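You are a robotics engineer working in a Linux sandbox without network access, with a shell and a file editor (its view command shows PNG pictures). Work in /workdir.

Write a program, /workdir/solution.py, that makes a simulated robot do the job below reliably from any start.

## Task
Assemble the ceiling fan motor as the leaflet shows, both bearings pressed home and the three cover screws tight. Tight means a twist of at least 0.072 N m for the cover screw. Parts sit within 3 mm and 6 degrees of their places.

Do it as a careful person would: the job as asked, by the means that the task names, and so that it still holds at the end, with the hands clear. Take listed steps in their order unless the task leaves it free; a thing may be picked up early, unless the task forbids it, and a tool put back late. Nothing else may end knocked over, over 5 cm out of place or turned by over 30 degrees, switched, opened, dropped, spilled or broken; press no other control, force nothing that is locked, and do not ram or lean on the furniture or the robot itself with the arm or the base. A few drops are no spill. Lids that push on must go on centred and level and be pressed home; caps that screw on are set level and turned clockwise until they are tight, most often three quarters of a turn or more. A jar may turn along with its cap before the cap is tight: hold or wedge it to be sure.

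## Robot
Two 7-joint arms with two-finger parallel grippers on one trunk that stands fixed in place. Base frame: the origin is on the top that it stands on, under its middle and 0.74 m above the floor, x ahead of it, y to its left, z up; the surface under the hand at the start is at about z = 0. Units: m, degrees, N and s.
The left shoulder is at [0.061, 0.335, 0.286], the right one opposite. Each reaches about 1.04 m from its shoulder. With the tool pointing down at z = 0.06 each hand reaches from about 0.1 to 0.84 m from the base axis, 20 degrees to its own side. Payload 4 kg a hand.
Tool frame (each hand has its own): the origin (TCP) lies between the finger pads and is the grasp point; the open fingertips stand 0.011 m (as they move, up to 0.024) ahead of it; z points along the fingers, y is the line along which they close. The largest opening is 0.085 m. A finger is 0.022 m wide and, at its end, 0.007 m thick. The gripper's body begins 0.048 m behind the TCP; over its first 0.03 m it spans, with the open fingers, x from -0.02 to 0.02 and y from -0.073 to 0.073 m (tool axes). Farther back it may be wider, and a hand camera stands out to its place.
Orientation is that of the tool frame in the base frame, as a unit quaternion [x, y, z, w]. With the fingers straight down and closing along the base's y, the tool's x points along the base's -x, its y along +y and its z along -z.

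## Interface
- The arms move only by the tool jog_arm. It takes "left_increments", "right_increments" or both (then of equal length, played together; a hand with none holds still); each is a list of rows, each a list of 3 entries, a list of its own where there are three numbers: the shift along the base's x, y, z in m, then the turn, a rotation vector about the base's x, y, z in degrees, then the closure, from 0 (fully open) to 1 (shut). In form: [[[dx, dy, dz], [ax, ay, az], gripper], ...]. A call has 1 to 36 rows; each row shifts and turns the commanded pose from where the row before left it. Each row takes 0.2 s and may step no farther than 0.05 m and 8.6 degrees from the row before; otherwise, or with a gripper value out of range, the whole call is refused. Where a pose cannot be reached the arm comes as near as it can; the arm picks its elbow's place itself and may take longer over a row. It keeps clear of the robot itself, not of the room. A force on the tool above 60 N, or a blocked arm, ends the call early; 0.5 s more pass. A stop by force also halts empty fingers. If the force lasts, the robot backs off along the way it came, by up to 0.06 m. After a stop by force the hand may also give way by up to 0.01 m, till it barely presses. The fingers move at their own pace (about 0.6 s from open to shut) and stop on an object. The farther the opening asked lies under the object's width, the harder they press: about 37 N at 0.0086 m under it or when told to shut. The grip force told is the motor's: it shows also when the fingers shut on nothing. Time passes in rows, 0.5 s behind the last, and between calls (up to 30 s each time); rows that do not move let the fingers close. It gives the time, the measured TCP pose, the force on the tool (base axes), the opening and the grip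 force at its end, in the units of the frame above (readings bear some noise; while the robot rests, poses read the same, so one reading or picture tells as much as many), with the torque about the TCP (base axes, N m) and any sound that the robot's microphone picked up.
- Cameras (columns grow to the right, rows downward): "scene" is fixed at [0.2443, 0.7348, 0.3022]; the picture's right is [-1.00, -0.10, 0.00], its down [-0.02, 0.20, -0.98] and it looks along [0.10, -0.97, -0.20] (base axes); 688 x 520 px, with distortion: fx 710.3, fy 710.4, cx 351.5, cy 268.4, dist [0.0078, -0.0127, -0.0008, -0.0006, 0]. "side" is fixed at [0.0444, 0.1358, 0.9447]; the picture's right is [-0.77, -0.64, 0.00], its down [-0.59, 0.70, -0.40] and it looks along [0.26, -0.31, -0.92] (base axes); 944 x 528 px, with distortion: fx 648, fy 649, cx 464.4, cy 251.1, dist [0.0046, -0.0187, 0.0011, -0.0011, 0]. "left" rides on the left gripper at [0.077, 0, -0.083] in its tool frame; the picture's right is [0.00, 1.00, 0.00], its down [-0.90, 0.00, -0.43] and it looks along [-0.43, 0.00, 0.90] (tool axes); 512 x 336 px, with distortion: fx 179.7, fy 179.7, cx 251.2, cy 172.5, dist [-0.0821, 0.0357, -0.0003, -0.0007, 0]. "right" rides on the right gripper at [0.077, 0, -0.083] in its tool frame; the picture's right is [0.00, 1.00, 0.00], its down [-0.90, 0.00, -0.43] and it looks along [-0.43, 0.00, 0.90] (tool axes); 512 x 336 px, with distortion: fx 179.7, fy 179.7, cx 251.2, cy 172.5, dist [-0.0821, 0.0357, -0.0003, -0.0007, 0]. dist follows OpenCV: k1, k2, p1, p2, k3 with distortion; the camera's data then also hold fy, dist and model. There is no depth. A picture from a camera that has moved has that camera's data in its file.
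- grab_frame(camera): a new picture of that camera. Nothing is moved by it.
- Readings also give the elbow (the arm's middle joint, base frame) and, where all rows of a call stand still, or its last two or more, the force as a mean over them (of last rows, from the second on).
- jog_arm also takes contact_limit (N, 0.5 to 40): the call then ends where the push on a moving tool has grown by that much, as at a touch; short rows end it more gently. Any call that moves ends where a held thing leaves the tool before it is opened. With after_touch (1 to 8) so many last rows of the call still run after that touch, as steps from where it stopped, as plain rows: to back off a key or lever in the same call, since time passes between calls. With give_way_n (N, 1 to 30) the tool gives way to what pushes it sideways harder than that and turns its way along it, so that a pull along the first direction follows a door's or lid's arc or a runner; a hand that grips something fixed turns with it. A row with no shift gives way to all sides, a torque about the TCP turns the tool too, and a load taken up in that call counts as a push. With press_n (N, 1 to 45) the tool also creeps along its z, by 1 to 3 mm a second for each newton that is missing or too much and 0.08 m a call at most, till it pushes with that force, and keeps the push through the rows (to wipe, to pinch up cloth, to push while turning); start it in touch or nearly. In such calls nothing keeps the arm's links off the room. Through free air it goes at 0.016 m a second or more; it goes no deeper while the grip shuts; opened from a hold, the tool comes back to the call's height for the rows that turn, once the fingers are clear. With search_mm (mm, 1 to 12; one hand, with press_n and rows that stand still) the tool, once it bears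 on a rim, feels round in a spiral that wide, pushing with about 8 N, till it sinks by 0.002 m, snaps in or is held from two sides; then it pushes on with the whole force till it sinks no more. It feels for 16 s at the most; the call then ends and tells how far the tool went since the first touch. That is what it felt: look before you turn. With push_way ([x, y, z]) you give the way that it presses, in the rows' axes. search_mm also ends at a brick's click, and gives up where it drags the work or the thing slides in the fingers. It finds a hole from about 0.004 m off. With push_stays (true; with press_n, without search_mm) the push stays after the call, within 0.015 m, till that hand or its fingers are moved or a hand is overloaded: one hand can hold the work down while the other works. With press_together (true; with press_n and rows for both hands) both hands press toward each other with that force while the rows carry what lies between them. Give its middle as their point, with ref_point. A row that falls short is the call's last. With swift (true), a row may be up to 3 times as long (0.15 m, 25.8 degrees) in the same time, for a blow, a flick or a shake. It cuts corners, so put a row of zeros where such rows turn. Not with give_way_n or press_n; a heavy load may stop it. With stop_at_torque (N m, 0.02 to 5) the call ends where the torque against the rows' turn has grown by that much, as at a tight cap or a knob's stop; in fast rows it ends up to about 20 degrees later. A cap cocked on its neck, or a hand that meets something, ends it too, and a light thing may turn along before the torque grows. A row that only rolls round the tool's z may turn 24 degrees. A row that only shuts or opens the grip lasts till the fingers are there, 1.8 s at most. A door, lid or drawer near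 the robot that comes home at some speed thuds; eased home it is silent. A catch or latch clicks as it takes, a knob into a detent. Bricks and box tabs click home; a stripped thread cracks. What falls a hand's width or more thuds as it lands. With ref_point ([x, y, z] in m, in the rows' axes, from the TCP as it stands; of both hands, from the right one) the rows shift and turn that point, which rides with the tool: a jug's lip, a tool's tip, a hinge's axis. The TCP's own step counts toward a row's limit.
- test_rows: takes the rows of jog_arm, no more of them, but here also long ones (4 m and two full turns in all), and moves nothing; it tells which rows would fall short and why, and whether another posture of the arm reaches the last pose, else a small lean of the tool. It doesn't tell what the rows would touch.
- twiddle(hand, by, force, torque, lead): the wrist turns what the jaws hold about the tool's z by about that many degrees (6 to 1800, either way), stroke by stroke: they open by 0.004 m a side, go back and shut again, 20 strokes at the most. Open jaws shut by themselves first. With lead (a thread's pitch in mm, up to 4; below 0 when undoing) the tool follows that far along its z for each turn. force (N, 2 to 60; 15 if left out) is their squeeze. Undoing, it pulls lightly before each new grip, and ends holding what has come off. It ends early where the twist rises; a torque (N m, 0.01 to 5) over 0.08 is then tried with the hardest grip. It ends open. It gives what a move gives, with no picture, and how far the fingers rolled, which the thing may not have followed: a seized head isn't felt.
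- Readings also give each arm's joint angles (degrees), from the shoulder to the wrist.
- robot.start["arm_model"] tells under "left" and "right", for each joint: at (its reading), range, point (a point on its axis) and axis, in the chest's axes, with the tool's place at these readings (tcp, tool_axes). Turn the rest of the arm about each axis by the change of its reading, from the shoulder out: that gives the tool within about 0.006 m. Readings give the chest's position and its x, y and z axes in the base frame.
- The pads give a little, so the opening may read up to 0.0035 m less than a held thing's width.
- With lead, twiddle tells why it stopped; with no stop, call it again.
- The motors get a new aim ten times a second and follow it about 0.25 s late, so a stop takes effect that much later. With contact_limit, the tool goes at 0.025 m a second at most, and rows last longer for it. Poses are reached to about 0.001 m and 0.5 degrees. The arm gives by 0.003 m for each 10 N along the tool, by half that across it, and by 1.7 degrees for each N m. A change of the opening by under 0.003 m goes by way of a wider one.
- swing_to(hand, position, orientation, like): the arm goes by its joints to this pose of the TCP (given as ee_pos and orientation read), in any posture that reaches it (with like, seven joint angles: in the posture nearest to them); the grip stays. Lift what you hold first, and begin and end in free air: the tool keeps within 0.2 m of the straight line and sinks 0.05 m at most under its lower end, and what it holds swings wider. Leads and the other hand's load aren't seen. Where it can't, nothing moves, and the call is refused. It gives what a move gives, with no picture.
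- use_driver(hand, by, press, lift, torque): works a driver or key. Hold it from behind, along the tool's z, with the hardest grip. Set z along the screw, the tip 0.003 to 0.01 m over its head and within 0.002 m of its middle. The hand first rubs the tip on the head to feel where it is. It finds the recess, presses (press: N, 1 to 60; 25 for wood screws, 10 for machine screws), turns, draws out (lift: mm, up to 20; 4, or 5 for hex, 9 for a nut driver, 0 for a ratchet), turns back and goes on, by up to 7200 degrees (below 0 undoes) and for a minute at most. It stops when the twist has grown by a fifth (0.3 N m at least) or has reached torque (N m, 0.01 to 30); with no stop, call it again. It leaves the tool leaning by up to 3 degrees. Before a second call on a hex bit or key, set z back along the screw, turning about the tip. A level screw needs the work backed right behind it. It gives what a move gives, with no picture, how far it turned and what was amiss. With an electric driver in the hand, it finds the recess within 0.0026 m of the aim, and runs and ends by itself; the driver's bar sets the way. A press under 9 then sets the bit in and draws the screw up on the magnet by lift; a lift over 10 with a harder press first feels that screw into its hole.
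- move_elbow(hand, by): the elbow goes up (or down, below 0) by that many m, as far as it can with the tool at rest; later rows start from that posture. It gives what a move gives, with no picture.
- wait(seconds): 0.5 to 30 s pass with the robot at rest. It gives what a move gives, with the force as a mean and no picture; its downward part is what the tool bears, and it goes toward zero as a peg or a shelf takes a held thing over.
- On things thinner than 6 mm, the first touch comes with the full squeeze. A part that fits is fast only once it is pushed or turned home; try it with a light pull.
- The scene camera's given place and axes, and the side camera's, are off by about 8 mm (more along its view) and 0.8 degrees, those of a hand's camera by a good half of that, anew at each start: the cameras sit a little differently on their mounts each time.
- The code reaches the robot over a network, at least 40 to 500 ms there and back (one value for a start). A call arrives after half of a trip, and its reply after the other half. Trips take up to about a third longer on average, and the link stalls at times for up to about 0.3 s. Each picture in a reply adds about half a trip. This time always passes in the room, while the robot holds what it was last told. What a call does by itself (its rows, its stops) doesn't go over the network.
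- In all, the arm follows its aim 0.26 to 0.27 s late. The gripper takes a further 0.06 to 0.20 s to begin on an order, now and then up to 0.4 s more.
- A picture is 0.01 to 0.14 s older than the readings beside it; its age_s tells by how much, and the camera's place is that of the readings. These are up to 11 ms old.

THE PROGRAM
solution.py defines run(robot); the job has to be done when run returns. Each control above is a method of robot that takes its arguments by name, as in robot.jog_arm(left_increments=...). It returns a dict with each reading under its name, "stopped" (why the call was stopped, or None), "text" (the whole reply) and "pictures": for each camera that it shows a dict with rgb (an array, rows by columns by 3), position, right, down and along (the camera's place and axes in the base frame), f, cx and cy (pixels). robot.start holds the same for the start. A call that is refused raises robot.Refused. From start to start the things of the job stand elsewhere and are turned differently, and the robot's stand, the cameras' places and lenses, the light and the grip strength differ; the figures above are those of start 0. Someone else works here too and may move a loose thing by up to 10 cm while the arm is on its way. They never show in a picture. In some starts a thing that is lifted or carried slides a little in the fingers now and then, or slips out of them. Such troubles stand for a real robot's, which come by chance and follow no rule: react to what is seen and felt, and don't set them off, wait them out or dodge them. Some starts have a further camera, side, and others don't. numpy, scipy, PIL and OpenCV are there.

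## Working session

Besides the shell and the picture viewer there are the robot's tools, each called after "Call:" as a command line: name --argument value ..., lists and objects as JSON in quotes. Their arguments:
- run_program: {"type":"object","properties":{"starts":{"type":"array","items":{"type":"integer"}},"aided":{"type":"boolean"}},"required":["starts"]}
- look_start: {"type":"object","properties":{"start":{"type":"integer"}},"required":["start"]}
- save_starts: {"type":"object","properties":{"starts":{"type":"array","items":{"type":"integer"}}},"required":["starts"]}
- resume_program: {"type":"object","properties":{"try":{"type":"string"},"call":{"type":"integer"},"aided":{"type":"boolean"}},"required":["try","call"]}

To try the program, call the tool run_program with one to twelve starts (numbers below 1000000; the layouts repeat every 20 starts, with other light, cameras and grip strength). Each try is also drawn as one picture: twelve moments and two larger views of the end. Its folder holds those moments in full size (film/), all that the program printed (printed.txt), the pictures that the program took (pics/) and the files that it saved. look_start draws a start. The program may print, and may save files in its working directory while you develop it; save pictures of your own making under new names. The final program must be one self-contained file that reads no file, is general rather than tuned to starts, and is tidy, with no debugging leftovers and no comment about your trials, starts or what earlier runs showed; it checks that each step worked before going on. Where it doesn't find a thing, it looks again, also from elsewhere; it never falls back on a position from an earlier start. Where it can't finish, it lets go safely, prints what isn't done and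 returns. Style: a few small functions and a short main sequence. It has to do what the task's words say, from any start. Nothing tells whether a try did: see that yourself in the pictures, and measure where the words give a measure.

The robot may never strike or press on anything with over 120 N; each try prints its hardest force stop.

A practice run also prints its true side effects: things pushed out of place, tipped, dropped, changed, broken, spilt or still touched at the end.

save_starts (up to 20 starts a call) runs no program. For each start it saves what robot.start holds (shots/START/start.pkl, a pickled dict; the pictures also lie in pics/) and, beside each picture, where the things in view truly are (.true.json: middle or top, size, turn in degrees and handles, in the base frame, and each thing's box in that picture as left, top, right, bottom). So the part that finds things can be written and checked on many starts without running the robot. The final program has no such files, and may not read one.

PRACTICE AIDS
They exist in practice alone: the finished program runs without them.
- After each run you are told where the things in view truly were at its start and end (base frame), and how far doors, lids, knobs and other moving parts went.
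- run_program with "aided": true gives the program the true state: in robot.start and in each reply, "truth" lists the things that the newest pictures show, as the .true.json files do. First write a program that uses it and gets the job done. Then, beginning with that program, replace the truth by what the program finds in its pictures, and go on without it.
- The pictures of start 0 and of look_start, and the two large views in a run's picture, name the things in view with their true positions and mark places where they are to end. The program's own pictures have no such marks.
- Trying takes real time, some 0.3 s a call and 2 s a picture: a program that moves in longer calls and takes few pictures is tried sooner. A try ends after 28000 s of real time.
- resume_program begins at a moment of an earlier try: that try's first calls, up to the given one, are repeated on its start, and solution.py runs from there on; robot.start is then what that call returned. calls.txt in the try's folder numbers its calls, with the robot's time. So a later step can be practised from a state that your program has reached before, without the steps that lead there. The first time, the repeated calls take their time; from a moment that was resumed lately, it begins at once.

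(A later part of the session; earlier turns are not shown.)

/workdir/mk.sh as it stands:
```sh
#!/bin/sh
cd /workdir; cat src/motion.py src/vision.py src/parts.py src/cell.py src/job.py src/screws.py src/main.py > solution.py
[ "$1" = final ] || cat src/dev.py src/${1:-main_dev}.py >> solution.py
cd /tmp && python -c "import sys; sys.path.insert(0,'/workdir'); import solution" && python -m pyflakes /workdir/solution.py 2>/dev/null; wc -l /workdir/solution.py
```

```bash
cd /workdir; ls; ./mk.sh; python lint.py solution.py | grep -v "unused local"; wc solution.py; wc src/*
```

```text
M.pkl
a1.py
a2.py
a3.py
a4.py
ba0.py
c1.py
d1.py
dj.py
drops.py
dv.py
dvs.py
ed.py
h1.py
h2.py
lg.sh
lib0.py
lint.py
m0.pkl
mk.sh
mv.py
old
pics
runs
rv.py
s1.py
s2.py
s3.py
s4.py
sh.py
shots
solution.py
src
st.sh
start0
t1.py
t10.py
t11.py
t12.py
t13.py
t14.py
t15.py
t16.py
t17.py
t18.py
t19.py
t2.py
t20.py
t21.py
t22.py
t23.py
t3.py
t4.py
t5.py
t6.py
t7.py
t8.py
t9.py
tab.py
v
vw.py
zm.py
1343 /workdir/solution.py
unused globals ['functools', 'partial', 'restore', 'set_screw', 'show', 'tighten']
 1343  8171 65661 solution.py
  195  1008  8710 src/cell.py
   74   622  4810 src/collect.py
  125  1180  8816 src/dev.py
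  214  1199  9660 src/job.py
   48   212  1850 src/main.py
    7    16   180 src/main_dev.py
   12   111   874 src/main_reach.py
   34   191  1843 src/main_x.py
  236  1163 10167 src/motion.py
  140  1050  8124 src/parts.py
  195  1075  8581 src/screws.py
  183  1268  9573 src/vision.py
   52   335  2704 src/vision0.py
 1515  9430 75892 total
```

```bash
cd /workdir; cat src/motion.py src/vision.py
```

```text
from contextlib import suppress
from dataclasses import dataclass
from functools import partial

import cv2
import numpy as np
from scipy.ndimage import gaussian_filter, gaussian_filter1d
from scipy.optimize import least_squares
from scipy.spatial.transform import Rotation as Rot

UP = np.array([0.0, 0.0, 1.0])
FLIP = Rot.from_euler('x', 180, degrees=True)
FULL_OPENING = 0.085
UPPER_ARM, FOREARM, WRIST_BEHIND_TCP = 0.415, 0.314, 0.31
WRIST_REACH = (0.252, 0.715)


class Trouble(Exception):
    """A step did not work."""


def turn(axis, degrees):
    return Rot.from_euler(axis, degrees, degrees=True)


def wrap(angle, period=360):
    return (angle + period / 2) % period - period / 2


def bearing_of(vector):
    return np.degrees(np.arctan2(vector[1], vector[0]))


def toward(degrees):
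    return np.array([np.cos(np.radians(degrees)), np.sin(np.radians(degrees)), 0.0])


def at_height(point, z):
    return np.array([point[0], point[1], z])


def facing(heading, lean=0.0):
    """Fingers down, the camera on the side of heading, the fingertips leaning to that side."""
    return turn('z', heading) * turn('y', -lean) * FLIP


def tipped_to(axis):
    """The shortest turn that takes the vertical to axis."""
    axis = axis / np.linalg.norm(axis)
    return Rot.from_quat([*np.cross(UP, axis), 1 + axis[2]])


def tilt_of(rot):
    return np.degrees(np.arccos(min(1, abs(rot.apply(UP)[2]))))


def distance(a, b):
    return np.hypot(a[0] - b[0], a[1] - b[1])


def heading_of(rot):
    quat = (rot * FLIP).as_quat()
    return wrap(2 * np.degrees(np.arctan2(quat[2], quat[3])))


def straight(start, end, rot):
    return [(pos, rot) for pos in np.linspace(start, end, int(np.linalg.norm(end - start) / 0.045) + 2)[1:]]


def fingertip(opening):
    """How far the fingertips stand ahead of the TCP."""
    return np.interp(opening, [0, 0.013, 0.032, 0.043, 0.06, 0.085], [0.0239, 0.0243, 0.0237, 0.0223, 0.0189, 0.011])


def hand_balls(opening):
    """The hand as balls (x, y, z, radius) in the tool frame."""
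    balls = [(0, 0, -0.068, 0.021), (0, 0, -0.11, 0.04), (0.08, 0, -0.09, 0.022), (-0.045, 0, -0.115, 0.028)]
    balls += [(0, 0, z, 0.047) for z in (-0.16, -0.22, -0.29)]
    for side in (-1, 1):
        finger = side * (opening / 2 + 0.004)
        balls += [(x, finger, fingertip(opening) - 0.006, 0.006) for x in (-0.005, 0.005)]
        balls += [(0, finger + side * 0.004, -0.005, 0.012), (0, side * (0.03 + opening / 4), -0.035, 0.017),
                  (0, side * 0.03, -0.068, 0.021), (0, side * 0.052, -0.065, 0.021), (0.06, side * 0.025, -0.16, 0.03)]
    return np.array(balls)


def clearance(pos, rot, balls, posts):
    """The least gap between balls that ride on the tool and upright posts (x, y, radius, top)."""
    middles = pos + rot.apply(balls[:, :3])
    beside = np.linalg.norm(middles[:, None, :2] - posts[:, :2], axis=2) - posts[:, 2]
    above = middles[:, None, 2] - posts[:, 3]
    return (np.hypot(np.maximum(beside, 0), np.maximum(above, 0)) - balls[:, 3:]).min()


class Arm:
    def __init__(self, robot, side):
        self.robot, self.side, self.reading = robot, side, robot.start
        model = robot.start['arm_model'][side]
        self.shoulder = np.add(model['point'][1], robot.start['chest position'])
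        self.roll_sign = -np.sign(np.dot(model['axis'][6], model['tool_axes'][2]))
        self.opening = FULL_OPENING
        self.obstacles = {'trunk': [[0, 0, 0.075, 0.12], [0, 0.02, 0.04, 0.5]]}
        self.load = np.zeros((0, 4))
        self.variation, self.sound = 0, None

    @property
    def pos(self):
        return np.array(self.reading[self.side + '_ee_pos'])

    @property
    def rot(self):
        return Rot.from_quat(self.reading[self.side + '_orientation'])

    @property
    def width(self):
        return self.reading[self.side + '_grip_width']

    def posts(self, without=None):
        return np.vstack([posts for thing, posts in self.obstacles.items() if thing != without])

    def azimuth(self, point):
        return bearing_of(np.subtract(point[:2], self.shoulder[:2]))

    def balls(self, opening=None):
        return np.vstack([hand_balls(self.width if opening is None else opening), self.load])

    def rows(self, poses, step=0.045, swivel=8.0):
        rows, pos, rot = [], self.pos, self.rot
        for next_pos, next_rot in poses:
            shift, spin = next_pos - pos, (next_rot * rot.inv()).as_rotvec(degrees=True)
            count = int(np.ceil(max(np.linalg.norm(shift) / step, np.linalg.norm(spin) / swivel, 1e-9)))
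            rows += [[(shift / count).tolist(), (spin / count).tolist(), 1 - self.opening / FULL_OPENING]] * count
            pos, rot = next_pos, next_rot
        return rows

    def play(self, rows, **options):
        """Runs rows; gives the reason for an early stop, if any."""
        for first in range(0, len(rows), 36):
            self.reading = self.robot.jog_arm(**{self.side + '_increments': rows[first:first + 36]}, **options)
            self.sound = self.reading.get('heard') or self.sound
            if self.reading['stopped']:
                break
        return self.reading['stopped']

    def move(self, pos, rot=None, step=0.045, **options):
        return self.play(self.rows([(pos, self.rot if rot is None else rot)], step), **options)

    def rest(self, count=2, **options):
        return self.play(self.rows([(self.pos, self.rot)]) * count, **options)

    def fingers(self, opening):
        """Opens or shuts the fingers and waits till they stand."""
        self.opening = opening
        self.rest(3)
        for _ in range(4):
            before = self.width
            self.rest(1)
            if abs(self.width - before) < 0.0002:
                break

    def within_reach(self, pos, rot, easy=False):
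        """The nearest place at this height that the wrist reaches; with easy, without the upper arm leaning back."""
        wrist = pos - WRIST_BEHIND_TCP * rot.apply(UP) - self.shoulder
        near, far = np.sqrt(np.maximum(np.square(WRIST_REACH) - wrist[2] ** 2, 0))
        if easy:
            near = max(near, 0.07 + np.sqrt(max(FOREARM ** 2 - (wrist[2] - UPPER_ARM) ** 2, 0)))
        out = np.hypot(*wrist[:2])
        return pos + (np.clip(out, near, far) / out - 1) * at_height(wrist, 0)

    def arc(self, pos, rot, height):
        """Poses that lead up to height, round the shoulder, and down to the goal, the wrist roll within its range."""
        def polar(p, r, roll):
            heading, azimuth = heading_of(r), self.azimuth(p)
            tilt = (turn('z', -heading) * r * FLIP).as_rotvec(degrees=True)
            return np.r_[distance(p, self.shoulder), azimuth, p[2], roll + wrap(heading - azimuth - roll), tilt]

        start = polar(self.pos, self.rot, self.roll_sign * self.reading[self.side + '_joint angles'][6])
        goal = polar(pos, rot, 0)
        keys = [start, start.copy(), goal.copy(), goal]
        keys[1][2], keys[2][2] = max(height, start[2]), max(height, goal[2])
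        poses = [(self.pos, self.rot)]
        for a, b in zip(keys, keys[1:]):
            d = b - a
            length = np.linalg.norm([d[0], np.radians(d[1]) * max(a[0], b[0]), d[2]])
            count = int(np.ceil(max(length / 0.04, np.linalg.norm([d[1] + d[3], *d[4:]]) / 7.5)))
            for q in np.linspace(a, b, count + 1)[1:]:
                r = turn('z', q[1] + q[3]) * Rot.from_rotvec(q[4:], degrees=True) * FLIP
                p = self.within_reach(at_height(self.shoulder, q[2]) + q[0] * toward(q[1]), r, easy=abs(d[1]) > 15)
                poses += straight(poses[-1][0], p, r)
        return poses[1:] + straight(poses[-1][0], pos, rot)

    def route(self, pos, rot):
        """The lowest arc that passes over what stands on the table."""
        balls, posts = self.balls(), self.posts()
        wanted = np.clip(min(clearance(self.pos, self.rot, balls, posts), clearance(pos, rot, balls, posts)) - 0.002, 0.012, 0.023)
        for height in np.arange(0.09, 0.36, 0.03):
            poses = self.arc(pos, rot, height)
            if all(clearance(p, r, balls, posts) >= wanted for p, r in poses if min(distance(p, self.pos), distance(p, pos)) > 0.005):
                break
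        return poses

    def can_follow(self, poses):
        rows = self.rows(poses[::-1][::len(poses) // 30 + 1][::-1], step=1, swivel=90)
        return 'every row is in reach' in self.robot.test_rows(**{self.side + '_increments': rows})['text']

    def travel(self, pos, rot):
        pos = self.within_reach(pos, rot)
        for _ in range(2):
            stopped = self.play(self.rows(self.route(pos, rot), 0.021 if len(self.load) else 0.045))
            if stopped:
                raise Trouble(stopped)
            if np.linalg.norm(self.pos - pos) < 0.012 and (self.rot * rot.inv()).magnitude() < 0.05:
                return
            self.raise_elbow()
        raise Trouble('the arm falls short')

    def raise_elbow(self):
        try:
            self.reading = self.robot.move_elbow(hand=self.side, by=0.2)
        except self.robot.Refused:
            pass

    def choose(self, options, opening=None, rise=0.0, without=None):
        """The best of the options (cost, pos, rot) that can be reached from rise above, with room for the hand."""
        balls, posts, ranked = self.balls(opening), self.posts(without), []
        for cost, pos, rot in options:
            if np.linalg.norm(self.within_reach(pos, rot) - pos) < 1e-4:
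                gap = min(clearance(pos + UP * z, rot, balls, posts) for z in {0, rise / 2, rise})
                roll = wrap(heading_of(rot) - self.azimuth(pos))
                cost += abs(roll - self.variation) / 30 + max(0, abs(roll) - 120) / 2
                cost += 150 * distance(self.within_reach(pos, rot, easy=True), pos)
                ranked.append((cost + 1500 * max(0, 0.012 - gap) + 100 * max(0, 0.04 - gap), pos, rot))
        for _, pos, rot in sorted(ranked, key=lambda option: option[0])[:40]:
            if self.can_follow(self.route(self.within_reach(pos + UP * rise, rot), rot) + [(pos, rot)]):
                return pos, rot
        raise Trouble('no pose of the hand reaches it')


CAMERA_IN_TOOL = np.array([0.077, 0.0, -0.083])
CAMERA_AXES = turn('y', -25.5) * turn('z', 90)
LEVEL = Rot.identity()
LIGHTER, REDDER = np.array([1.0, 0, 0]), np.array([0, 1.0, -0.4])


def ramp(value, low, high):
    return np.clip((value - low) / (high - low), 0, 1)


def colour_classes(image):
    """For each kind of surface, how much each pixel looks like it."""
    red, green, blue = np.moveaxis(cv2.GaussianBlur(image, (0, 0), 0.6), -1, 0)
    greenness = (green - np.maximum(red, blue)) / (green + 10)
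    warmth, hue = (red - blue) / (red + 10), (green - blue) / np.maximum(red - blue, 1)
    table = ramp(greenness, 0.015, 0.07)
    ruddy = ramp(-greenness, 0.12, 0.28) * ramp(-hue, -0.5, -0.42)
    grey = (1 - table) * ramp(greenness, -0.26, -0.16)
    return dict(table=table, thing=1 - table, grey=grey, coloured=1 - grey, ruddy=ruddy, other=1 - ruddy,
                warmth=warmth, light=np.log(image.mean(-1) + 5), wood=ramp(warmth, 0.25, 0.4) * ramp(hue, 0.42, 0.5),
                yellow=ramp(warmth, 0.62, 0.74) * ramp(hue, 0.48, 0.56))


class View:
    """A picture of the hand camera. mount is the camera's true place and turn relative to its given ones."""

    def __init__(self, picture, opening, mount):
        self.image = picture['rgb'].astype(np.float32)
        self.classes = colour_classes(self.image)
        self.tones = self.image @ np.float32([[0.33, 1.2, 0], [0.34, -1.2, 0.8], [0.33, 0, -0.8]])
        self.given_pos = np.array(picture['position'])
        self.given_rot = Rot.from_matrix(np.array([picture['right'], picture['down'], picture['along']]).T)
        self.tool_rot = self.given_rot * CAMERA_AXES.inv()
        self.tool_pos = self.given_pos - self.tool_rot.apply(CAMERA_IN_TOOL)
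        self.focal = np.array([picture['f'], picture.get('fy', picture['f'])])
        self.middle = np.array([picture['cx'], picture['cy']])
        self.lens = picture.get('dist', np.zeros(5))
        self.opening, self.mount = opening, mount

    @property
    def eye(self):
        return self.given_pos + self.given_rot.apply(self.mount[:3])

    def project(self, points):
        local = (points - self.eye) @ (self.given_rot * Rot.from_rotvec(self.mount[3:])).as_matrix()
        depth = np.maximum(local[..., 2], 1e-3)
        x, y = local[..., 0] / depth, local[..., 1] / depth
        k1, k2, p1, p2 = self.lens[:4]
        r2 = x * x + y * y
        gain = 1 + r2 * (k1 + k2 * r2)
        return self.middle + self.focal * np.stack([x * gain + 2 * p1 * x * y + p2 * (r2 + 2 * x * x),
                                                    y * gain + 2 * p2 * x * y + p1 * (r2 + 2 * y * y)], -1)

    def shows(self, points, margin=0.002):
        """Which points lie in the picture and not behind the fingers."""
        pixels = self.project(points)
        seen = np.all((pixels > 3) & (pixels < np.array(self.image.shape[1::-1]) - 4), -1)
        eye, local = ((p - self.tool_pos) @ self.tool_rot.as_matrix() for p in (self.eye, points))
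        for face in (0.011, 0.0, -0.011):
            share = (eye[0] - face) / np.maximum(eye[0] - local[..., 0], 1e-6)
            side = abs(eye[1] + share * (local[..., 1] - eye[1])) - self.opening / 2
            back = fingertip(self.opening) + margin - eye[2] - share * (local[..., 2] - eye[2])
            finger = (back > 0) & (side > -margin) & (side < 0.009 + margin + 0.6 * back)
            seen &= ~((share < 1) & (finger | (back > 0.058)))
        return seen

    def sample(self, image, pixels):
        pixels = np.clip(pixels, -1e3, 1e4).astype(np.float32)
        return cv2.remap(image, pixels[..., 0], pixels[..., 1], cv2.INTER_CUBIC, borderMode=cv2.BORDER_REPLICATE)


def grid(middle, half, step):
    """Level points round middle, rows along x and columns along y."""
    offsets = np.arange(-round(half / step), round(half / step) + 1) * step
    return middle + np.stack(np.meshgrid(offsets, offsets, [0.0], indexing='ij'), -1)[:, :, 0]


def band_scores(views, bands, points):
    """At each grid point, how well the rings (inner, outer, height, kind of surface) round it match the pictures."""
    step = points[1, 0, 0] - points[0, 0, 0]
    product = 1.0
    for inner, outer, height, kind in bands:
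        radius = np.linalg.norm(grid(np.zeros(3), outer + step, step), axis=-1)
        kernel = np.float32(ramp(radius, inner - step / 2, inner + step / 2) * ramp(-radius, -outer - step / 2, -outer + step / 2))
        match = weight = 0.0
        for view in views:
            raised = points + UP * height
            seen = view.shows(raised, 0.004) * ramp((view.eye[2] - raised[..., 2]) / np.linalg.norm(raised - view.eye, axis=-1), 0.4, 0.8) ** 2
            match, weight = match + seen * view.sample(view.classes[kind], view.project(raised)), weight + seen
        match, weight = (cv2.filter2D(np.float32(m), -1, kernel / kernel.sum(), borderType=cv2.BORDER_CONSTANT) for m in (match, weight))
        share = np.clip(match, 0, None) / np.maximum(weight, 0.25)
        product = product * (0.25 + 0.75 * share if kind == 'table' else share)
    return product


def peaks(scores, points, apart, count):
    """The best places as (score, point), none within apart of a better one."""
    scores, found = scores.copy(), []
    for _ in range(count):
        best = np.unravel_index(scores.argmax(), scores.shape)
        found.append((scores[best], points[best]))
        scores[np.linalg.norm(points - points[best], axis=-1) < apart] = -np.inf
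    return found


def spot_near(view, kind, middle, size):
    """The depth and place of the deepest dip of about that size in a kind of colour, close to middle and on its level."""
    points = grid(middle, 0.02, 0.00025)
    image = view.sample(view.classes[kind], view.project(points))
    dips = gaussian_filter(image, size / 0.00011) - gaussian_filter(image, size / 0.00025)
    return peaks(dips * (np.linalg.norm(points - middle, axis=-1) < 0.011), points, 0, 1)[0]


def circle_points(radius, height, count):
    angles = np.linspace(0, 2 * np.pi, count, endpoint=False)
    return np.stack([radius * np.cos(angles), radius * np.sin(angles), np.full(count, height)], -1)


def find_edges(view, pos, rot, circle, reach):
    """Follows a circle of a part; gives its points, the edges found near them, their normals and strengths.

    A circle is (radius, height, change), change being how the colour goes on crossing it outward, or None for any way.
    """
    radius, height, change = circle
    local = circle_points(radius, height, int(np.clip(radius * 2400, 32, 120)))
    world = pos + rot.apply(local)
    pixels = view.project(world)
    along = np.roll(pixels, -1, 0) - np.roll(pixels, 1, 0)
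    along /= np.linalg.norm(along, axis=1, keepdims=True) + 1e-9
    across = along[:, ::-1] * [-1, 1]
    offsets = np.arange(-reach - 0.5, reach + 0.51, 0.25)
    lines = pixels[:, None] + across[:, None] * offsets[:, None]
    profile = sum(view.sample(view.tones, lines + along[:, None] * shift) for shift in (-0.7, 0, 0.7)) / 3
    slope = profile[:, 4:] - profile[:, :-4]
    slope = np.linalg.norm(slope, axis=-1) if change is None else slope @ change
    best, each = slope.argmax(1), np.arange(len(slope))
    keep = (best > 0) & (best < slope.shape[1] - 1) & view.shows(world)
    best = np.clip(best, 1, slope.shape[1] - 2)
    before, peak, after = (slope[each, best + i] for i in (-1, 0, 1))
    where = offsets[best + 2] + 0.125 * (before - after) / np.minimum(before - 2 * peak + after, -1e-6)
    keep &= peak > 3
    return local[keep], (pixels + across * where[:, None])[keep], across[keep], ramp(peak[keep], 0, 16)


def fit_circles(views, circles, pos, rot, play, reaches=(3, 2, 1.5), mount_play=0.0):
    """Moves a part till its circles lie on edges in the views; gives its place, its turn and the share of points that fit.

    play holds the expected error of the first guess along each free way, as rows of shift and turn.
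    With mount_play the camera's mount is fitted too.
    """
    play, mount = np.atleast_2d(play), views[0].mount
    first_mount, values = mount.copy(), np.zeros(len(play) + (6 if mount_play else 0))

    def place(values):
        if mount_play:
            mount[:] = first_mount + values[-6:] * mount_play * np.repeat([1, 2], 3)
        change = values[:len(play)] @ play
        return pos + change[:3], Rot.from_rotvec(change[3:]) * rot

    def misses(values):
        p, r = place(values)
        return np.concatenate([np.sum((view.project(p + r.apply(local)) - edge) * normal, 1) for view, (local, edge, normal, _) in marks])

    for reach in reaches:
        marks = [(view, [np.concatenate(column) for column in zip(*(find_edges(view, *place(values), c, reach) for c in circles))])
                 for view in views]
        strength = np.concatenate([mark[3] for _, mark in marks])
        if len(strength) < 8:
            return pos, rot, 0.0
        scale = reach / 4
        values = least_squares(lambda v: np.r_[np.sqrt(strength) * np.arctan(misses(v) / scale) * scale / 0.5, v], values, max_nfev=12).x
    p, r = place(values)
    possible = sum(view.shows(p + r.apply(circle_points(c[0], c[1], int(np.clip(c[0] * 2400, 32, 120))))).sum()
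                   for view in views for c in circles)
    return p, r, np.sum(strength * (abs(misses(values)) < 0.6)) / max(possible, 1)


def slack(shift, rise=0.0, tilt=0.0):
    """Play of a part that stands on something: sideways, up and down, and in its tilt."""
    rows = np.diag([shift, shift, rise, np.radians(tilt), np.radians(tilt), 0])
    return rows[rows.any(1)]
```

```bash
cd /workdir; cat src/parts.py src/cell.py
```

```text
@dataclass(eq=False)
class Part:
    """A round part: how it looks (bands, circles), how it is held (width to aside) and how it goes in (entry to push).

    Heights on the part are counted from its foot; entry, inside and seat are heights of that foot over the table.
    """
    name: str
    radius: float
    height: float
    bands: list
    circles: list
    width: float = 0.0
    opening: float = 0.0
    pinch: float = 0.0
    aside: float = 0.0
    entry: float = 0.0
    inside: float = 0.0
    seat: float = 0.0
    push: float = 10.0

    @property
    def small(self):
        return self.bands is SMALL_BANDS


SMALL_BANDS = [(0.008, 0.015, 0.009, 'thing'), (0.024, 0.036, 0.003, 'table'), (0.024, 0.03, 0.003, 'table')]
LOWER = Part('lower cover', 0.1, 0.036,
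             [(0, 0.044, 0.005, 'grey'), (0.066, 0.081, 0.036, 'grey'), (0.085, 0.094, 0.022, 'wood'), (0.112, 0.13, 0, 'table')],
             [(0.0831, 0.0356, None), (0.0463, 0.005, None), (0.0657, 0.0342, None), (0.0569, 0.027, None)])
BLACK = Part('small black bearing', 0.016, 0.01, SMALL_BANDS,
             [(0.0135, 0.01, LIGHTER), (0.0085, 0.01, -LIGHTER), (0.0161, 0.0097, -2 * REDDER), (0.0059, 0.0097, 2 * REDDER)],
             width=0.032, opening=0.052, pinch=0.0045, entry=0.014, inside=0.012, seat=0.008)
RING = Part('rotor ring', 0.064, 0.018, [(0.053, 0.062, 0.017, 'grey'), (0, 0.038, 0, 'table'), (0.074, 0.09, 0, 'table')],
            [(0.0639, 0.0168, -2 * REDDER - 0.3 * LIGHTER), (0.0513, 0.0166, 2 * REDDER + 0.3 * LIGHTER)],
            width=0.0137, opening=0.032, pinch=0.0015, aside=0.0575, entry=0.036, inside=0.0357, seat=0.027)
STATOR = Part('stator', 0.05, 0.115,
              [(0.024, 0.043, 0.04, 'ruddy'), (0, 0.016, 0.04, 'other'), (0.052, 0.064, 0.036, 'other'), (0.075, 0.09, 0, 'table')],
              [(0.046, 0.0385, -REDDER), (0.023, 0.0379, REDDER), (0.0501, 0.0337, None), (0.0073, 0.1146, None)],
              width=0.015, opening=0.045, pinch=0.08, entry=0.03, inside=0.013, seat=0.009)
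RED = Part('large red bearing', 0.0175, 0.011, SMALL_BANDS, [(0.015, 0.011, -REDDER), (0.0099, 0.011, REDDER)],
           width=0.035, opening=0.055, pinch=0.002, entry=0.124, inside=0.118, seat=0.054)
UPPER = Part('upper cover', 0.084, 0.042, [(0.024, 0.064, 0.018, 'ruddy'), (0.066, 0.082, 0.005, 'thing'), (0.092, 0.108, 0, 'table')],
             [(0.0846, 0.0038, -REDDER), (0.0421, 0.0223, LIGHTER), (0.0466, 0.0215, -LIGHTER), (0.0083, 0.0416, LIGHTER)],
             width=0.043, opening=0.066, pinch=0.028, entry=0.096, inside=0.042, seat=0.036)
SEAL = Part('dust seal', 0.016, 0.01, SMALL_BANDS, [(0.0158, 0.0097, None), (0.008, 0.0097, LIGHTER + REDDER)],
            width=0.032, opening=0.052, pinch=0.002, entry=0.124, inside=0.118, seat=0.078)
SCREW = Part('screw', 0.0045, 0.016, [], [(0.0042, 0.014, np.array([0, 1.0, 1.0]))],
             width=0.009, opening=0.022, entry=0.0405, inside=0.039, seat=0.035, push=3.5)
DRIVER = Part('screwdriver', 0.014, 0.157, [(0, 0.009, z, 'yellow') for z in (0.095, 0.125, 0.152)], [],
              width=0.026, opening=0.05, pinch=0.107, entry=0.041, inside=0.037, seat=0.004)
HOLE_CIRCLE, SHAFT_TOP, WORK_RADIUS = 0.0745, 0.124, 0.46
BLOCK_AWAY, BLOCK_TOP, SLOTS, SLOT_DEPTH = 0.145, 0.041, (0.045, 0.015, -0.015), 0.008


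def sightings(views, part, middle, half, step, count=4):
    """The likeliest places of a part within half of middle, on the level of middle."""
    points = grid(middle, half + max(band[1] for band in part.bands), step)
    scores = band_scores(views, part.bands, points) * (np.linalg.norm(points - middle, axis=-1) < half)
    return [pos for score, pos in peaks(scores, points, 1.8 * part.radius, count) if score > (0.3 if part.radius < 0.02 and part is not DRIVER else 0.1)]


def small_kind(view, pos):
    """Tells the two bearings and the seal apart by their faces."""
    def mean(image, radius, height):
        return view.sample(image, view.project(pos + circle_points(radius, height, 40))[None]).mean()

    if mean(view.classes['ruddy'], 0.0125, 0.011) > 0.35:
        return RED
    light = view.tones[..., 0].copy()
    round_it = mean(light, 0.026, 0) * mean(light, 0.0143, 0.01) * mean(light, 0.0068, 0.01)
    return BLACK if mean(light, 0.011, 0.01) ** 3 < 0.85 * round_it else SEAL


def stator_pose(views, pos):
    """The stator may lean on its stub: its coils give a first guess, the end of its shaft a better one."""
    height = 0.039
    circles = [(radius, z - height, change) for radius, z, change in STATOR.circles]
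    coils, rot, _ = fit_circles(views, circles[:2], pos + UP * height, LEVEL, slack(0.004, 0.006, 12), (6, 5, 4))
    coils, rot, _ = fit_circles(views, circles[:3], coils, rot, slack(0.002, 0.002, 5), (3, 2, 2))
    length = STATOR.height - height
    ends = grid(coils + length * rot.apply(UP), 0.021, 0.001)
    ends[..., 2] = coils[2] + np.sqrt(np.maximum(length ** 2 - np.sum((ends - coils)[..., :2] ** 2, -1), 0))
    scores = band_scores(views, [(0, 0.006, 0, 'grey'), (0.009, 0.012, 0, 'coloured')], ends)[13:-13, 13:-13]
    score, end = peaks(scores, ends[13:-13, 13:-13], 0.006, 1)[0]
    coils, rot, quality = fit_circles(views, circles, coils, tipped_to(end - coils) if score > 0.3 else rot, slack(0.002, 0.002, 2))
    return coils - height * rot.apply(UP), rot, quality


def measure(views, part, guess, half):
    """The place and turn of a part that lies on the table within half of guess, or None."""
    for pos in sightings(views, part, at_height(guess, 0), half, 0.001 if part.small else 0.002):
        if part is STATOR:
            pos, rot, quality = stator_pose(views, pos)
        elif part.small and small_kind(views[0], pos) is not part:
            continue
        else:
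            pos, rot, quality = fit_circles(views, part.circles, pos, LEVEL, slack(0.003), (6, 4, 3, 2, 1.5)[part.small:])
        if quality > 0.28:
            return pos, rot


def hole_angle(views, pos, rot, height, tone):
    """The bearing of one of a cover's three screw holes, which show as dips of tone along their circle."""
    points = np.stack([pos + rot.apply(circle_points(HOLE_CIRCLE + d, height, 3600)) for d in (-0.001, 0, 0.001)])
    dips = counts = 0
    for view in views:
        level = np.log(np.maximum(view.sample(view.tones, view.project(points)) @ tone, 0).mean(0) + 10)
        seen = gaussian_filter1d(1.0 * view.shows(points[1]), 40, mode='wrap') > 0.98
        dips = dips + seen * (gaussian_filter1d(level, 40, mode='wrap') - gaussian_filter1d(level, 13, mode='wrap'))
        counts = counts + seen
    dips = dips / np.maximum(counts, 1)
    best = np.sqrt(np.maximum(dips, 0)).reshape(3, -1).sum(0).argmax()
    near = (best + np.arange(-20, 21) + 1200 * np.arange(3)[:, None]) % 3600
    clear = (counts[near].min(1) > 0) & (dips[near].max(1) > 0.05)
    if not clear.any():
        raise Trouble('the screw holes do not show')
    return (best - 20 + dips[near].argmax(1)[clear].mean()) / 10


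def fit_holder(view, slots):
    """The screwdriver's hole in the block, in line with the three empty screw holes that lie near slots."""
    first, middle, last = (spot_near(view, 'light', slot, 0.00125)[1] for slot in slots)
    if abs(distance(first, last) - 0.06) > 0.002 or distance(first + last, 2 * middle) > 0.002:
        raise Trouble('the holes in the block do not show')
    return (first + middle + last) / 3 + 0.063 * toward(bearing_of(last - first))


def fit_tip(view, reach):
    """The screwdriver's tip in the tool frame, where its dark end stands out against the wood of the block."""
    points = grid(UP * reach, 0.018, 0.0005)
    pixels = view.project(view.tool_pos + points @ view.tool_rot.as_matrix().T)
    light = gaussian_filter(view.sample(view.classes['light'], pixels), (1.5, 2.5))
    edge = np.roll(light, -2, 0) - np.roll(light, 2, 0)
    edge -= np.maximum(np.roll(edge, 12, 1), np.roll(edge, -12, 1))
    strength, end = peaks(edge[12:-12, 30:-30], points[12:-12, 30:-30], 0, 1)[0]
    if strength < 0.04:
        raise Trouble('the tip of the screwdriver does not show')
    return end - [0.001, 0.0006, 0]


LEANS = (0, 8, -8, 15, -15, 22, -22, 30, -30, 38, -38)


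class Cell(Arm):
    """The working arm with its camera, and what it knows of the table."""

    def __init__(self, robot):
        super().__init__(robot, 'right')
        self.idle_arm = Arm(robot, 'left')
        self.mount, self.bias, self.looks = np.zeros(6), np.zeros(3), 0
        self.guesses = {}
        self.centre = self.kit = self.holes = self.holder = self.held = None

    @property
    def foot(self):
        """The foot of the part in the hand, or the TCP of the empty hand, as the camera would place it."""
        return self.pos + self.bias + (self.rot.apply(self.held[0]) if self.held else 0)

    def look(self):
        self.reading = self.robot.wait(seconds=0.5)
        view = View(self.robot.grab_frame(camera=self.side)['pictures'][self.side], self.width, self.mount)
        self.looks += 1
        self.bias = self.bias + (view.tool_pos - self.pos - self.bias) / min(self.looks, 8)
        return view

    def look_at(self, point, away, swivel=0, lean=0, aside=(0.012, 0)):
        """A view with point that far ahead of the TCP, from the clear pose nearest to the one asked for."""
        options = []
        for more_swivel in (0, 20, -20, 45, -45, 90, -90):
            for more_lean in (0, 12, -12, 25, -25, 38, -38):
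                rot = facing(self.azimuth(point) + self.variation + swivel + more_swivel, np.clip(lean + more_lean, -38, 38))
                options += [(abs(more_swivel) / 10 + abs(more_lean) / 5 + 60 * farther, point - rot.apply([*aside, away + farther]), rot)
                            for farther in (0, 0.04, 0.08)]
        self.travel(*self.choose(options))
        return self.look()

    def overview(self, azimuth, reach, lean):
        azimuth += self.variation / 3
        self.travel(at_height(self.shoulder, 0.34) + reach * toward(azimuth), facing(azimuth, lean))
        return self.look()

    def remember(self, part, pos):
        self.guesses[part] = pos
        self.obstacles[part] = [[*pos[:2], part.radius, part.height]]

    def motor_is(self, *outline):
        """Notes the motor's outline as pairs of radius and top."""
        self.obstacles['motor'] = [[*self.centre[:2], radius, top] for radius, top in outline]

    def in_kit(self, along, across, z=0.0):
        """A point given from the motor's axis, along the way to the screw block and to the left of that."""
        return at_height(self.centre, z) + along * toward(self.kit) + across * toward(self.kit + 90)

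    def sink(self, by, limit=4, step=0.0015):
        return self.move(self.pos - UP * by, step=step, contact_limit=limit)

    def rise(self, by):
        return self.move(self.pos + UP * by, step=0.004 if self.held else 0.01)

    def aim(self, point):
        """Brings the foot to point; tells whether it met something on the way."""
        for _ in range(5):
            miss = point - self.foot
            if np.linalg.norm(miss * [1, 1, 0.5]) < 0.0003:
                break
            if self.move(self.pos + 0.85 * miss, step=0.003, contact_limit=5):
                return True
        return False

    def hold(self, part, pos, rot):
        """Notes where a part is, in the tool frame."""
        self.held = self.rot.inv().apply(pos - self.pos - self.bias), self.rot.inv() * rot
        rim = self.held[0] + self.held[1].apply(circle_points(max(part.radius - 0.012, 0), 0.012, 12))
        self.load = np.c_[rim, np.full(len(rim), 0.013)]
        self.obstacles.pop(part, None)

    def holds(self, part):
        return self.held is not None and abs(self.width - part.width) < 0.004

    def release(self, opening):
        self.fingers(opening)
        self.held, self.load = None, np.zeros((0, 4))


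def park(arm, azimuth):
    arm.play(arm.rows(arm.arc(at_height(arm.shoulder, 0.42) + 0.3 * toward(azimuth), facing(azimuth), 0.42)))


def unfold(cell):
    """Brings the working arm into a posture with its elbow up."""
    cell.move(at_height(cell.pos, 0.38))
    try:
        cell.reading = cell.robot.swing_to(hand=cell.side, position=(at_height(cell.shoulder, 0.36) + 0.4 * toward(0)).tolist(),
                                           orientation=facing(0).as_quat().tolist(), like=[0, 10, 0, 90, 0, 80, 0])
    except cell.robot.Refused:
        cell.raise_elbow()


def map_table(cell, views):
    """Notes where the kit and the big parts stand, and keeps the hand off them and off the leaflet."""
    for part in (DRIVER, UPPER, RING, STATOR):
        for pos in sightings(views, part, cell.centre, 0.2 if part is DRIVER else WORK_RADIUS, 0.003, 1):
            cell.remember(part, pos)
    if DRIVER not in cell.guesses:
        raise Trouble('the screwdriver is not to be seen')
    cell.kit = bearing_of(cell.guesses[DRIVER] - cell.centre) + 18.3
    cell.obstacles['block'] = [[*cell.in_kit(BLOCK_AWAY, across)[:2], 0.02, 0.049] for across in np.arange(-0.05, 0.07, 0.02)]
    cell.obstacles['leaflet'] = [[*cell.in_kit(along, across)[:2], 0.04, top] for across in np.arange(-0.18, 0.19, 0.06)
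                                 for along, top in ((0.23, 0.07), (0.28, 0.15), (0.34, 0.27))]
    cell.motor_is((LOWER.radius, LOWER.height))


def calibrate(cell):
    """Finds how the camera really sits on the hand, from views of the lower cover."""
    views = [cell.look_at(cell.centre + UP * 0.02, *way) for way in (
        (0.14, -120, 0, (0.012, 0.07)), (0.13, -65, 22, (0.012, -0.06)), (0.14, 0, -15, (0.05, 0)),
        (0.19, 0, 20, (-0.02, 0.07)), (0.12, 65, 20, (0.012, 0.06)), (0.13, 120, -10, (0.012, -0.07)))]
    tries = []
    for shift in np.vstack([np.zeros(3), 0.008 * np.eye(3), -0.008 * np.eye(3)]):
        cell.mount[:] = np.r_[shift, 0, 0, 0]
        pos = (sightings(views, LOWER, cell.centre, 0.05, 0.002, 1) or [cell.centre])[0]
        pos, _, _ = fit_circles(views, LOWER.circles[:2], pos, LEVEL, slack(0.01), (10, 7, 5), mount_play=0.005)
        pos, _, quality = fit_circles(views, LOWER.circles, pos, LEVEL, slack(0.01), (5, 4, 3, 2, 1.5), mount_play=0.005)
        tries.append((quality, pos, cell.mount.copy()))
        if quality > 0.75:
            break
    quality, cell.centre, cell.mount[:] = max(tries, key=lambda entry: entry[0])
    if quality < 0.5:
        raise Trouble('the lower cover does not show clearly')


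def survey(cell):
    park(cell.idle_arm, -20)
    unfold(cell)
    views = [cell.overview(*way) for way in ((5, 0.37, -3), (-35, 0.37, -5), (-10, 0.56, 12), (40, 0.37, -3))]
    found = sightings(views, LOWER, at_height(cell.shoulder, 0) + 0.35 * toward(15), 0.4, 0.003, 1)
    if not found:
        raise Trouble('the lower cover is not to be seen')
    cell.centre = found[0]
    map_table(cell, views)
    if (at_height(cell.idle_arm.shoulder, 0) + 0.3 * toward(70) - cell.centre) @ toward(cell.kit) < 0.1:
        park(cell.idle_arm, 70)
    views.append(cell.overview(68, 0.46, 0))
    map_table(cell, views)
    calibrate(cell)
    map_table(cell, views)
    for guess in sightings(views, BLACK, cell.centre, WORK_RADIUS, 0.002, 5):
        if not {BLACK, RED, SEAL} <= set(cell.guesses):
            note_small_part(cell, guess)


def note_small_part(cell, guess):
    try:
        view = cell.look_at(at_height(guess, 0.01), 0.11)
    except Trouble:
        return
    for part in {BLACK, RED, SEAL} - set(cell.guesses):
        found = measure([view], part, guess, 0.02)
        if found:
            cell.remember(part, found[0])


def places_to_try(cell, part):
    """Where the part was last seen, then whatever looks like it in views from all round the motor."""
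    if part in cell.guesses:
        yield cell.guesses[part]
    for radius, away in ((0.22, 0.25), (0.34, 0.18)):
        for angle in range(70, 291, 44):
            try:
                view = cell.look_at(cell.centre + radius * toward(cell.kit + angle), away)
            except Trouble:
                continue
            yield from sightings([view], part, cell.centre, WORK_RADIUS, 0.002, 3)


def inspect(cell, part, guess):
    if part is STATOR:
        views = [cell.look_at(at_height(guess, 0.06), 0.125, swivel, lean, (0.02, 0)) for swivel, lean in ((-80, -5), (80, -5), (0, 15))]
    else:
        views = [cell.look_at(at_height(guess, 0.01), 0.11 if part.small else 0.15)]
    return measure(views, part, guess, 0.03) or measure(views, part, guess, 0.12)


def find(cell, part):
    for guess in places_to_try(cell, part):
        try:
            found = inspect(cell, part, guess)
        except Trouble:
            continue
        if found:
            cell.remember(part, found[0] + found[1].apply(UP) * part.height / 2)
            return found
    raise Trouble(f'the {part.name} is not to be seen')
```

```bash
cd /workdir; cat src/job.py src/main.py
```

```text
HOVER = 0.035
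ANY_TURN = range(0, 360, 15)
PECKS = np.vstack([np.zeros(3), circle_points(0.0013, 0, 7)[np.arange(7) * 3 % 7], circle_points(0.0026, 0, 12)])


def grasps(part, pos, rot):
    """Poses of the hand (cost, pos, rot) that hold a part; a leaning finger touches it near its lower corner."""
    for heading in ANY_TURN:
        for lean in LEANS:
            hand = rot * facing(heading, lean)
            along = 0 if part.aside else -0.007 * np.clip(lean / 20, -1, 1)
            height = part.pinch + (0.011 - abs(along)) * abs(np.sin(np.radians(lean)))
            cost = abs(lean) / 12 + tilt_of(hand) / 2.5 + 10 * abs(hand.apply([0, 1, 0])[2])
            for aside in {part.aside, -part.aside}:
                yield cost, pos + rot.apply(UP * height) - hand.apply([along, aside, fingertip(part.width)]), hand


def close_on(cell, part, goal, hand, axis=UP):
    """Comes down along axis to goal and grips."""
    if not cell.move(goal - cell.bias + 0.008 * axis, hand, step=0.005, contact_limit=5) and not cell.aim(goal + 0.008 * axis):
        cell.aim(goal)
    if np.linalg.norm(cell.foot - goal) > 0.0025:
        raise Trouble(f'the fingers met something beside the {part.name}')
    cell.fingers(0)
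    if abs(cell.width - part.width) > 0.004:
        raise Trouble(f'the fingers missed the {part.name}')


def look_in_hand(cell, part):
    """Sees how the part really sits between the fingers, where it can swing about the line of their grip."""
    view = cell.look()
    x, y, z = cell.rot.as_matrix().T
    pivot, rot = cell.pos + z * 0.021, cell.rot * cell.held[1]
    hanging = (tipped_to(UP - y * y[2]) * tipped_to(rot.apply(UP)).inv()).as_rotvec()
    fits = []
    for share in (0, 0.7, 1) if part is STATOR else (0,):
        swing = Rot.from_rotvec(share * hanging)
        lever = swing.apply(cell.foot - pivot)
        play = [np.r_[way * size, 0, 0, 0] for way, size in ((x, 0.0015), (y, 0.0004), (z, 0.0007))]
        play += [np.r_[np.cross(way, lever), way] * np.radians(size) for way, size in ((y, 0.7 if part.small else 2), (x, 0.5))]
        fits.append(fit_circles([view], part.circles, pivot + lever, swing * rot, play, (6, 4, 3, 2, 1.5)[part.small:]))
    pos, rot, quality = max(fits, key=lambda fit: fit[2])
    if quality < (0.15 if part.small else 0.2) or not cell.holds(part):
        raise Trouble(f'the {part.name} has slid in the fingers')
    cell.hold(part, pos, rot)


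def pick(cell, part, pos, rot, stands_on=None):
    above = max(part.height, part.entry - part.seat if stands_on else 0) - part.pinch + (0.02 if part is STATOR else 0.04)
    goal, hand = cell.choose(grasps(part, pos, rot), part.opening, above, without=stands_on or part)
    cell.opening = part.opening
    cell.travel(goal + above * UP, hand)
    view = cell.look()
    seen, _, quality = fit_circles([view], part.circles, pos, rot, slack(0.0015))
    if quality < 0.2:
        raise Trouble(f'the {part.name} has moved')
    if part is UPPER:
        rot = turn('z', hole_angle([view], seen, LEVEL, 0.0045, REDDER))
    close_on(cell, part, goal + seen - pos, hand)
    cell.hold(part, seen, rot)
    if cell.rise(0.03):
        raise Trouble(f'the {part.name} did not come up')
    look_in_hand(cell, part)


def upright_poses(held, target, turns=ANY_TURN):
    """Poses of the hand (cost, pos, rot) in which a part held like this stands upright on target."""
    hands = [turn('z', angle) * held[1].inv() for angle in turns]
    return [(0, target - hand.apply(held[0]), hand) for hand in hands]


def carry(cell, part, target, turns=ANY_TURN, over='motor'):
    """Brings the held part upright over target; gives the turn about the vertical that it has there."""
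    above = max(part.entry, 0.045) + HOVER - target[2]
    goal, hand = cell.choose(upright_poses(cell.held, target, turns), None, above, over)
    cell.travel(goal + UP * above, hand)
    return hand * cell.held[1]


def insert(cell, part, target, upright):
    """Lowers the held part into its seat and lets go; where it catches, it is pushed a little, then tried just beside."""
    cell.move(cell.pos, upright * cell.held[1].inv())
    height = part.entry + 0.005
    for offset in PECKS[:14 if part in (SCREW, DRIVER) else 8]:
        cell.aim(at_height(target, height) + offset)
        for force in sorted({3.5, part.push}):
            cell.sink(cell.foot[2] - part.seat + 0.002, force)
            if cell.foot[2] < part.inside or not cell.holds(part):
                return cell.release(part.width + (0.009 if part is SCREW else 0.012))
        cell.rise(0.003)
        height = cell.foot[2]
    raise Trouble(f'the {part.name} does not go in')


def place(cell, part, target, turns=ANY_TURN):
    """Fetches a part and sets it in. If it slips out right over its seat, pressing will show whether it fell in."""
    pick(cell, part, *find(cell, part))
    cell.sound = None
    try:
        upright = carry(cell, part, at_height(target, part.seat), turns)
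        look_in_hand(cell, part)
        if part is not STATOR and tilt_of(cell.rot * cell.held[1]) > 7:
            raise Trouble(f'the {part.name} has turned in the fingers')
        insert(cell, part, target, upright)
    except Trouble:
        if cell.width > part.width / 2 or distance(cell.foot, target) > 0.01:
            raise
        cell.release(part.opening)
    cell.rise(max(part.entry + 0.035 - cell.pos[2], 0.04))


def set_down(cell, part):
    """Puts a part that is still in the hand back where it was taken."""
    cell.rise(max(part.entry + HOVER - cell.foot[2], 0.01))
    with suppress(Trouble):
        carry(cell, part, at_height(cell.guesses[part], 0), over='block' if part is SCREW else None)
    if cell.width > part.width / 2:
        cell.sink(cell.foot[2] + 0.01, step=0.003)
    cell.remember(part, cell.foot)


def press(cell, top, opening, force, above):
    """Presses on a level top with the fingertips; gives how much higher it is than it should be."""
    goal = top + UP * fingertip(opening)
    goal, hand = cell.choose([(0, goal, facing(heading)) for heading in ANY_TURN], opening, above, 'motor')
    cell.opening = opening
    cell.travel(goal + UP * above, hand)
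    cell.aim(goal + UP * above)
    if not cell.sink(above - 0.006, step=0.005):
        cell.sink(0.011, 3, 0.001)
    cell.rest(6, press_n=force)
    excess = cell.pos[2] - goal[2]
    cell.rise(above)
    return excess


def press_home(cell, part, centre, opening, above, forces=(10, 20, 20)):
    """Presses till the part stands at its height; a bearing also snaps as it takes."""
    for force in forces:
        home = abs(press(cell, at_height(centre, part.seat + part.height), opening, force, above)) < 0.0016
        if home and (part not in (BLACK, RED) or cell.sound == 'snap'):
            return
    if not home:
        raise Trouble(f'the {part.name} does not go home')


def view_motor(cell, circles, height=0.0, top=0.03):
    """Measures anew where the motor stands, for it has some play in its nest."""
    views = [cell.look_at(at_height(cell.centre, top), 0.11, swivel, 8) for swivel in (-75, 75)]
    pos, _, quality = fit_circles(views, circles, at_height(cell.centre, height), LEVEL, slack(0.002), (4, 3, 2, 1.5))
    if quality < 0.3:
        raise Trouble('the motor does not look as it should')
    cell.centre = at_height(pos, 0)
    return views


def view_shaft(cell):
    """Gives the end of the shaft, and notes the bearing of a screw hole in the lower cover."""
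    views = view_motor(cell, LOWER.circles[:1], top=0.075)
    cell.holes = hole_angle(views, cell.centre, LEVEL, LOWER.height, LIGHTER)
    pos, rot, quality = fit_circles(views, STATOR.circles, at_height(cell.centre, STATOR.seat), LEVEL, slack(0.0005, 0, 0.5))
    if quality < 0.15:
        raise Trouble('the stator does not stand upright')
    return pos + rot.apply(UP) * STATOR.height


def fit_black_bearing(cell):
    place(cell, BLACK, cell.centre)
    press_home(cell, BLACK, cell.centre, 0.016, 0.03, (25, 40))


def fit_ring(cell):
    view_motor(cell, LOWER.circles)
    place(cell, RING, cell.centre)
    cell.motor_is((LOWER.radius, RING.seat + RING.height))
    for angle in (0, 120, 240):
        press_home(cell, RING, cell.centre + RING.aside * toward(cell.kit + 180 + angle), 0.0, 0.015)


def fit_stator(cell):
    view_motor(cell, LOWER.circles[:2])
    place(cell, STATOR, cell.centre)
    cell.motor_is((LOWER.radius, RING.seat + RING.height), (0.01, SHAFT_TOP))
    press_home(cell, STATOR, cell.centre, 0.0, 0.015)


def fit_red_bearing(cell):
    shaft = view_shaft(cell)
    place(cell, RED, shaft)
    press_home(cell, RED, shaft, 0.021, 0.075, (10, 25, 10))


def fit_upper_cover(cell):
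    """Where its holes miss those of the lower cover, it is taken off again."""
    place(cell, UPPER, view_shaft(cell), cell.holes + np.array([0, 120, 240]))
    cell.motor_is((LOWER.radius, 0.045), (0.067, 0.058), (0.022, 0.078), (0.01, SHAFT_TOP))
    try:
        press_home(cell, UPPER, cell.centre, 0.023, 0.06)
        views = view_motor(cell, UPPER.circles, UPPER.seat, 0.075)
        twist = wrap(hole_angle(views, at_height(cell.centre, UPPER.seat), LEVEL, 0.0045, REDDER) - cell.holes, 120)
        if abs(twist) > 1.2:
            raise Trouble('the holes of the two covers do not line up')
    except Trouble:
        pick(cell, UPPER, at_height(cell.centre, UPPER.seat), LEVEL, stands_on='motor')
        raise
    cell.holes = cell.kit + 180 + wrap(cell.holes + twist / 2 - cell.kit - 180, 120)


def fit_seal(cell):
    view_motor(cell, UPPER.circles, UPPER.seat, 0.075)
    place(cell, SEAL, cell.centre)
    press_home(cell, SEAL, cell.centre, 0.021, 0.05)


def free_hand(cell, part):
    """After trouble: puts back what is still in the hand, lets go and rises."""
    if part and cell.held and cell.width > part.width / 2:
        for _ in range(3 if part is DRIVER else 0):
            cell.rise(0.03)
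            with suppress(Trouble):
                return put_driver_back(cell)
        set_down(cell, part)
    cell.release(part.opening if part else cell.opening)
    cell.rise(0.05)


def work(cell, step, part):
    """Does a step; after trouble it starts anew, looking and gripping from other sides. Tells whether it was done."""
    for variation in (0, 30, -30, 50, 0, 15, -15, -50):
        cell.variation = variation
        try:
            step(cell)
            return True
        except (Trouble, cell.robot.Refused) as trouble:
            print('Trouble:', trouble)
            free_hand(cell, part)
    return False


STEPS = [('find the parts', survey, None),
         ('press the black bearing home', fit_black_bearing, BLACK),
         ('fit the rotor ring', fit_ring, RING),
         ('fit the stator', fit_stator, STATOR),
         ('press the red bearing home', fit_red_bearing, RED),
         ('fit the upper cover', fit_upper_cover, UPPER),
         *[(f'set screw {n + 1}', partial(set_screw, number=n), SCREW) for n in range(3)],
         *[(f'tighten screw {n + 1}', partial(tighten, number=n), DRIVER) for n in range(3)],
         ('put the screwdriver back', return_driver, DRIVER),
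         ('fit the dust seal', fit_seal, SEAL)]


def run(robot):
    cell = Cell(robot)
    for index, (_, step, part) in enumerate(STEPS):
        if not work(cell, step, part):
            print('Not done:', '; '.join(name for name, _, _ in STEPS[index:]))
            break
    else:
        print('The motor is assembled.')
    cell.move(at_height(cell.pos, max(cell.pos[2], 0.3)))
```

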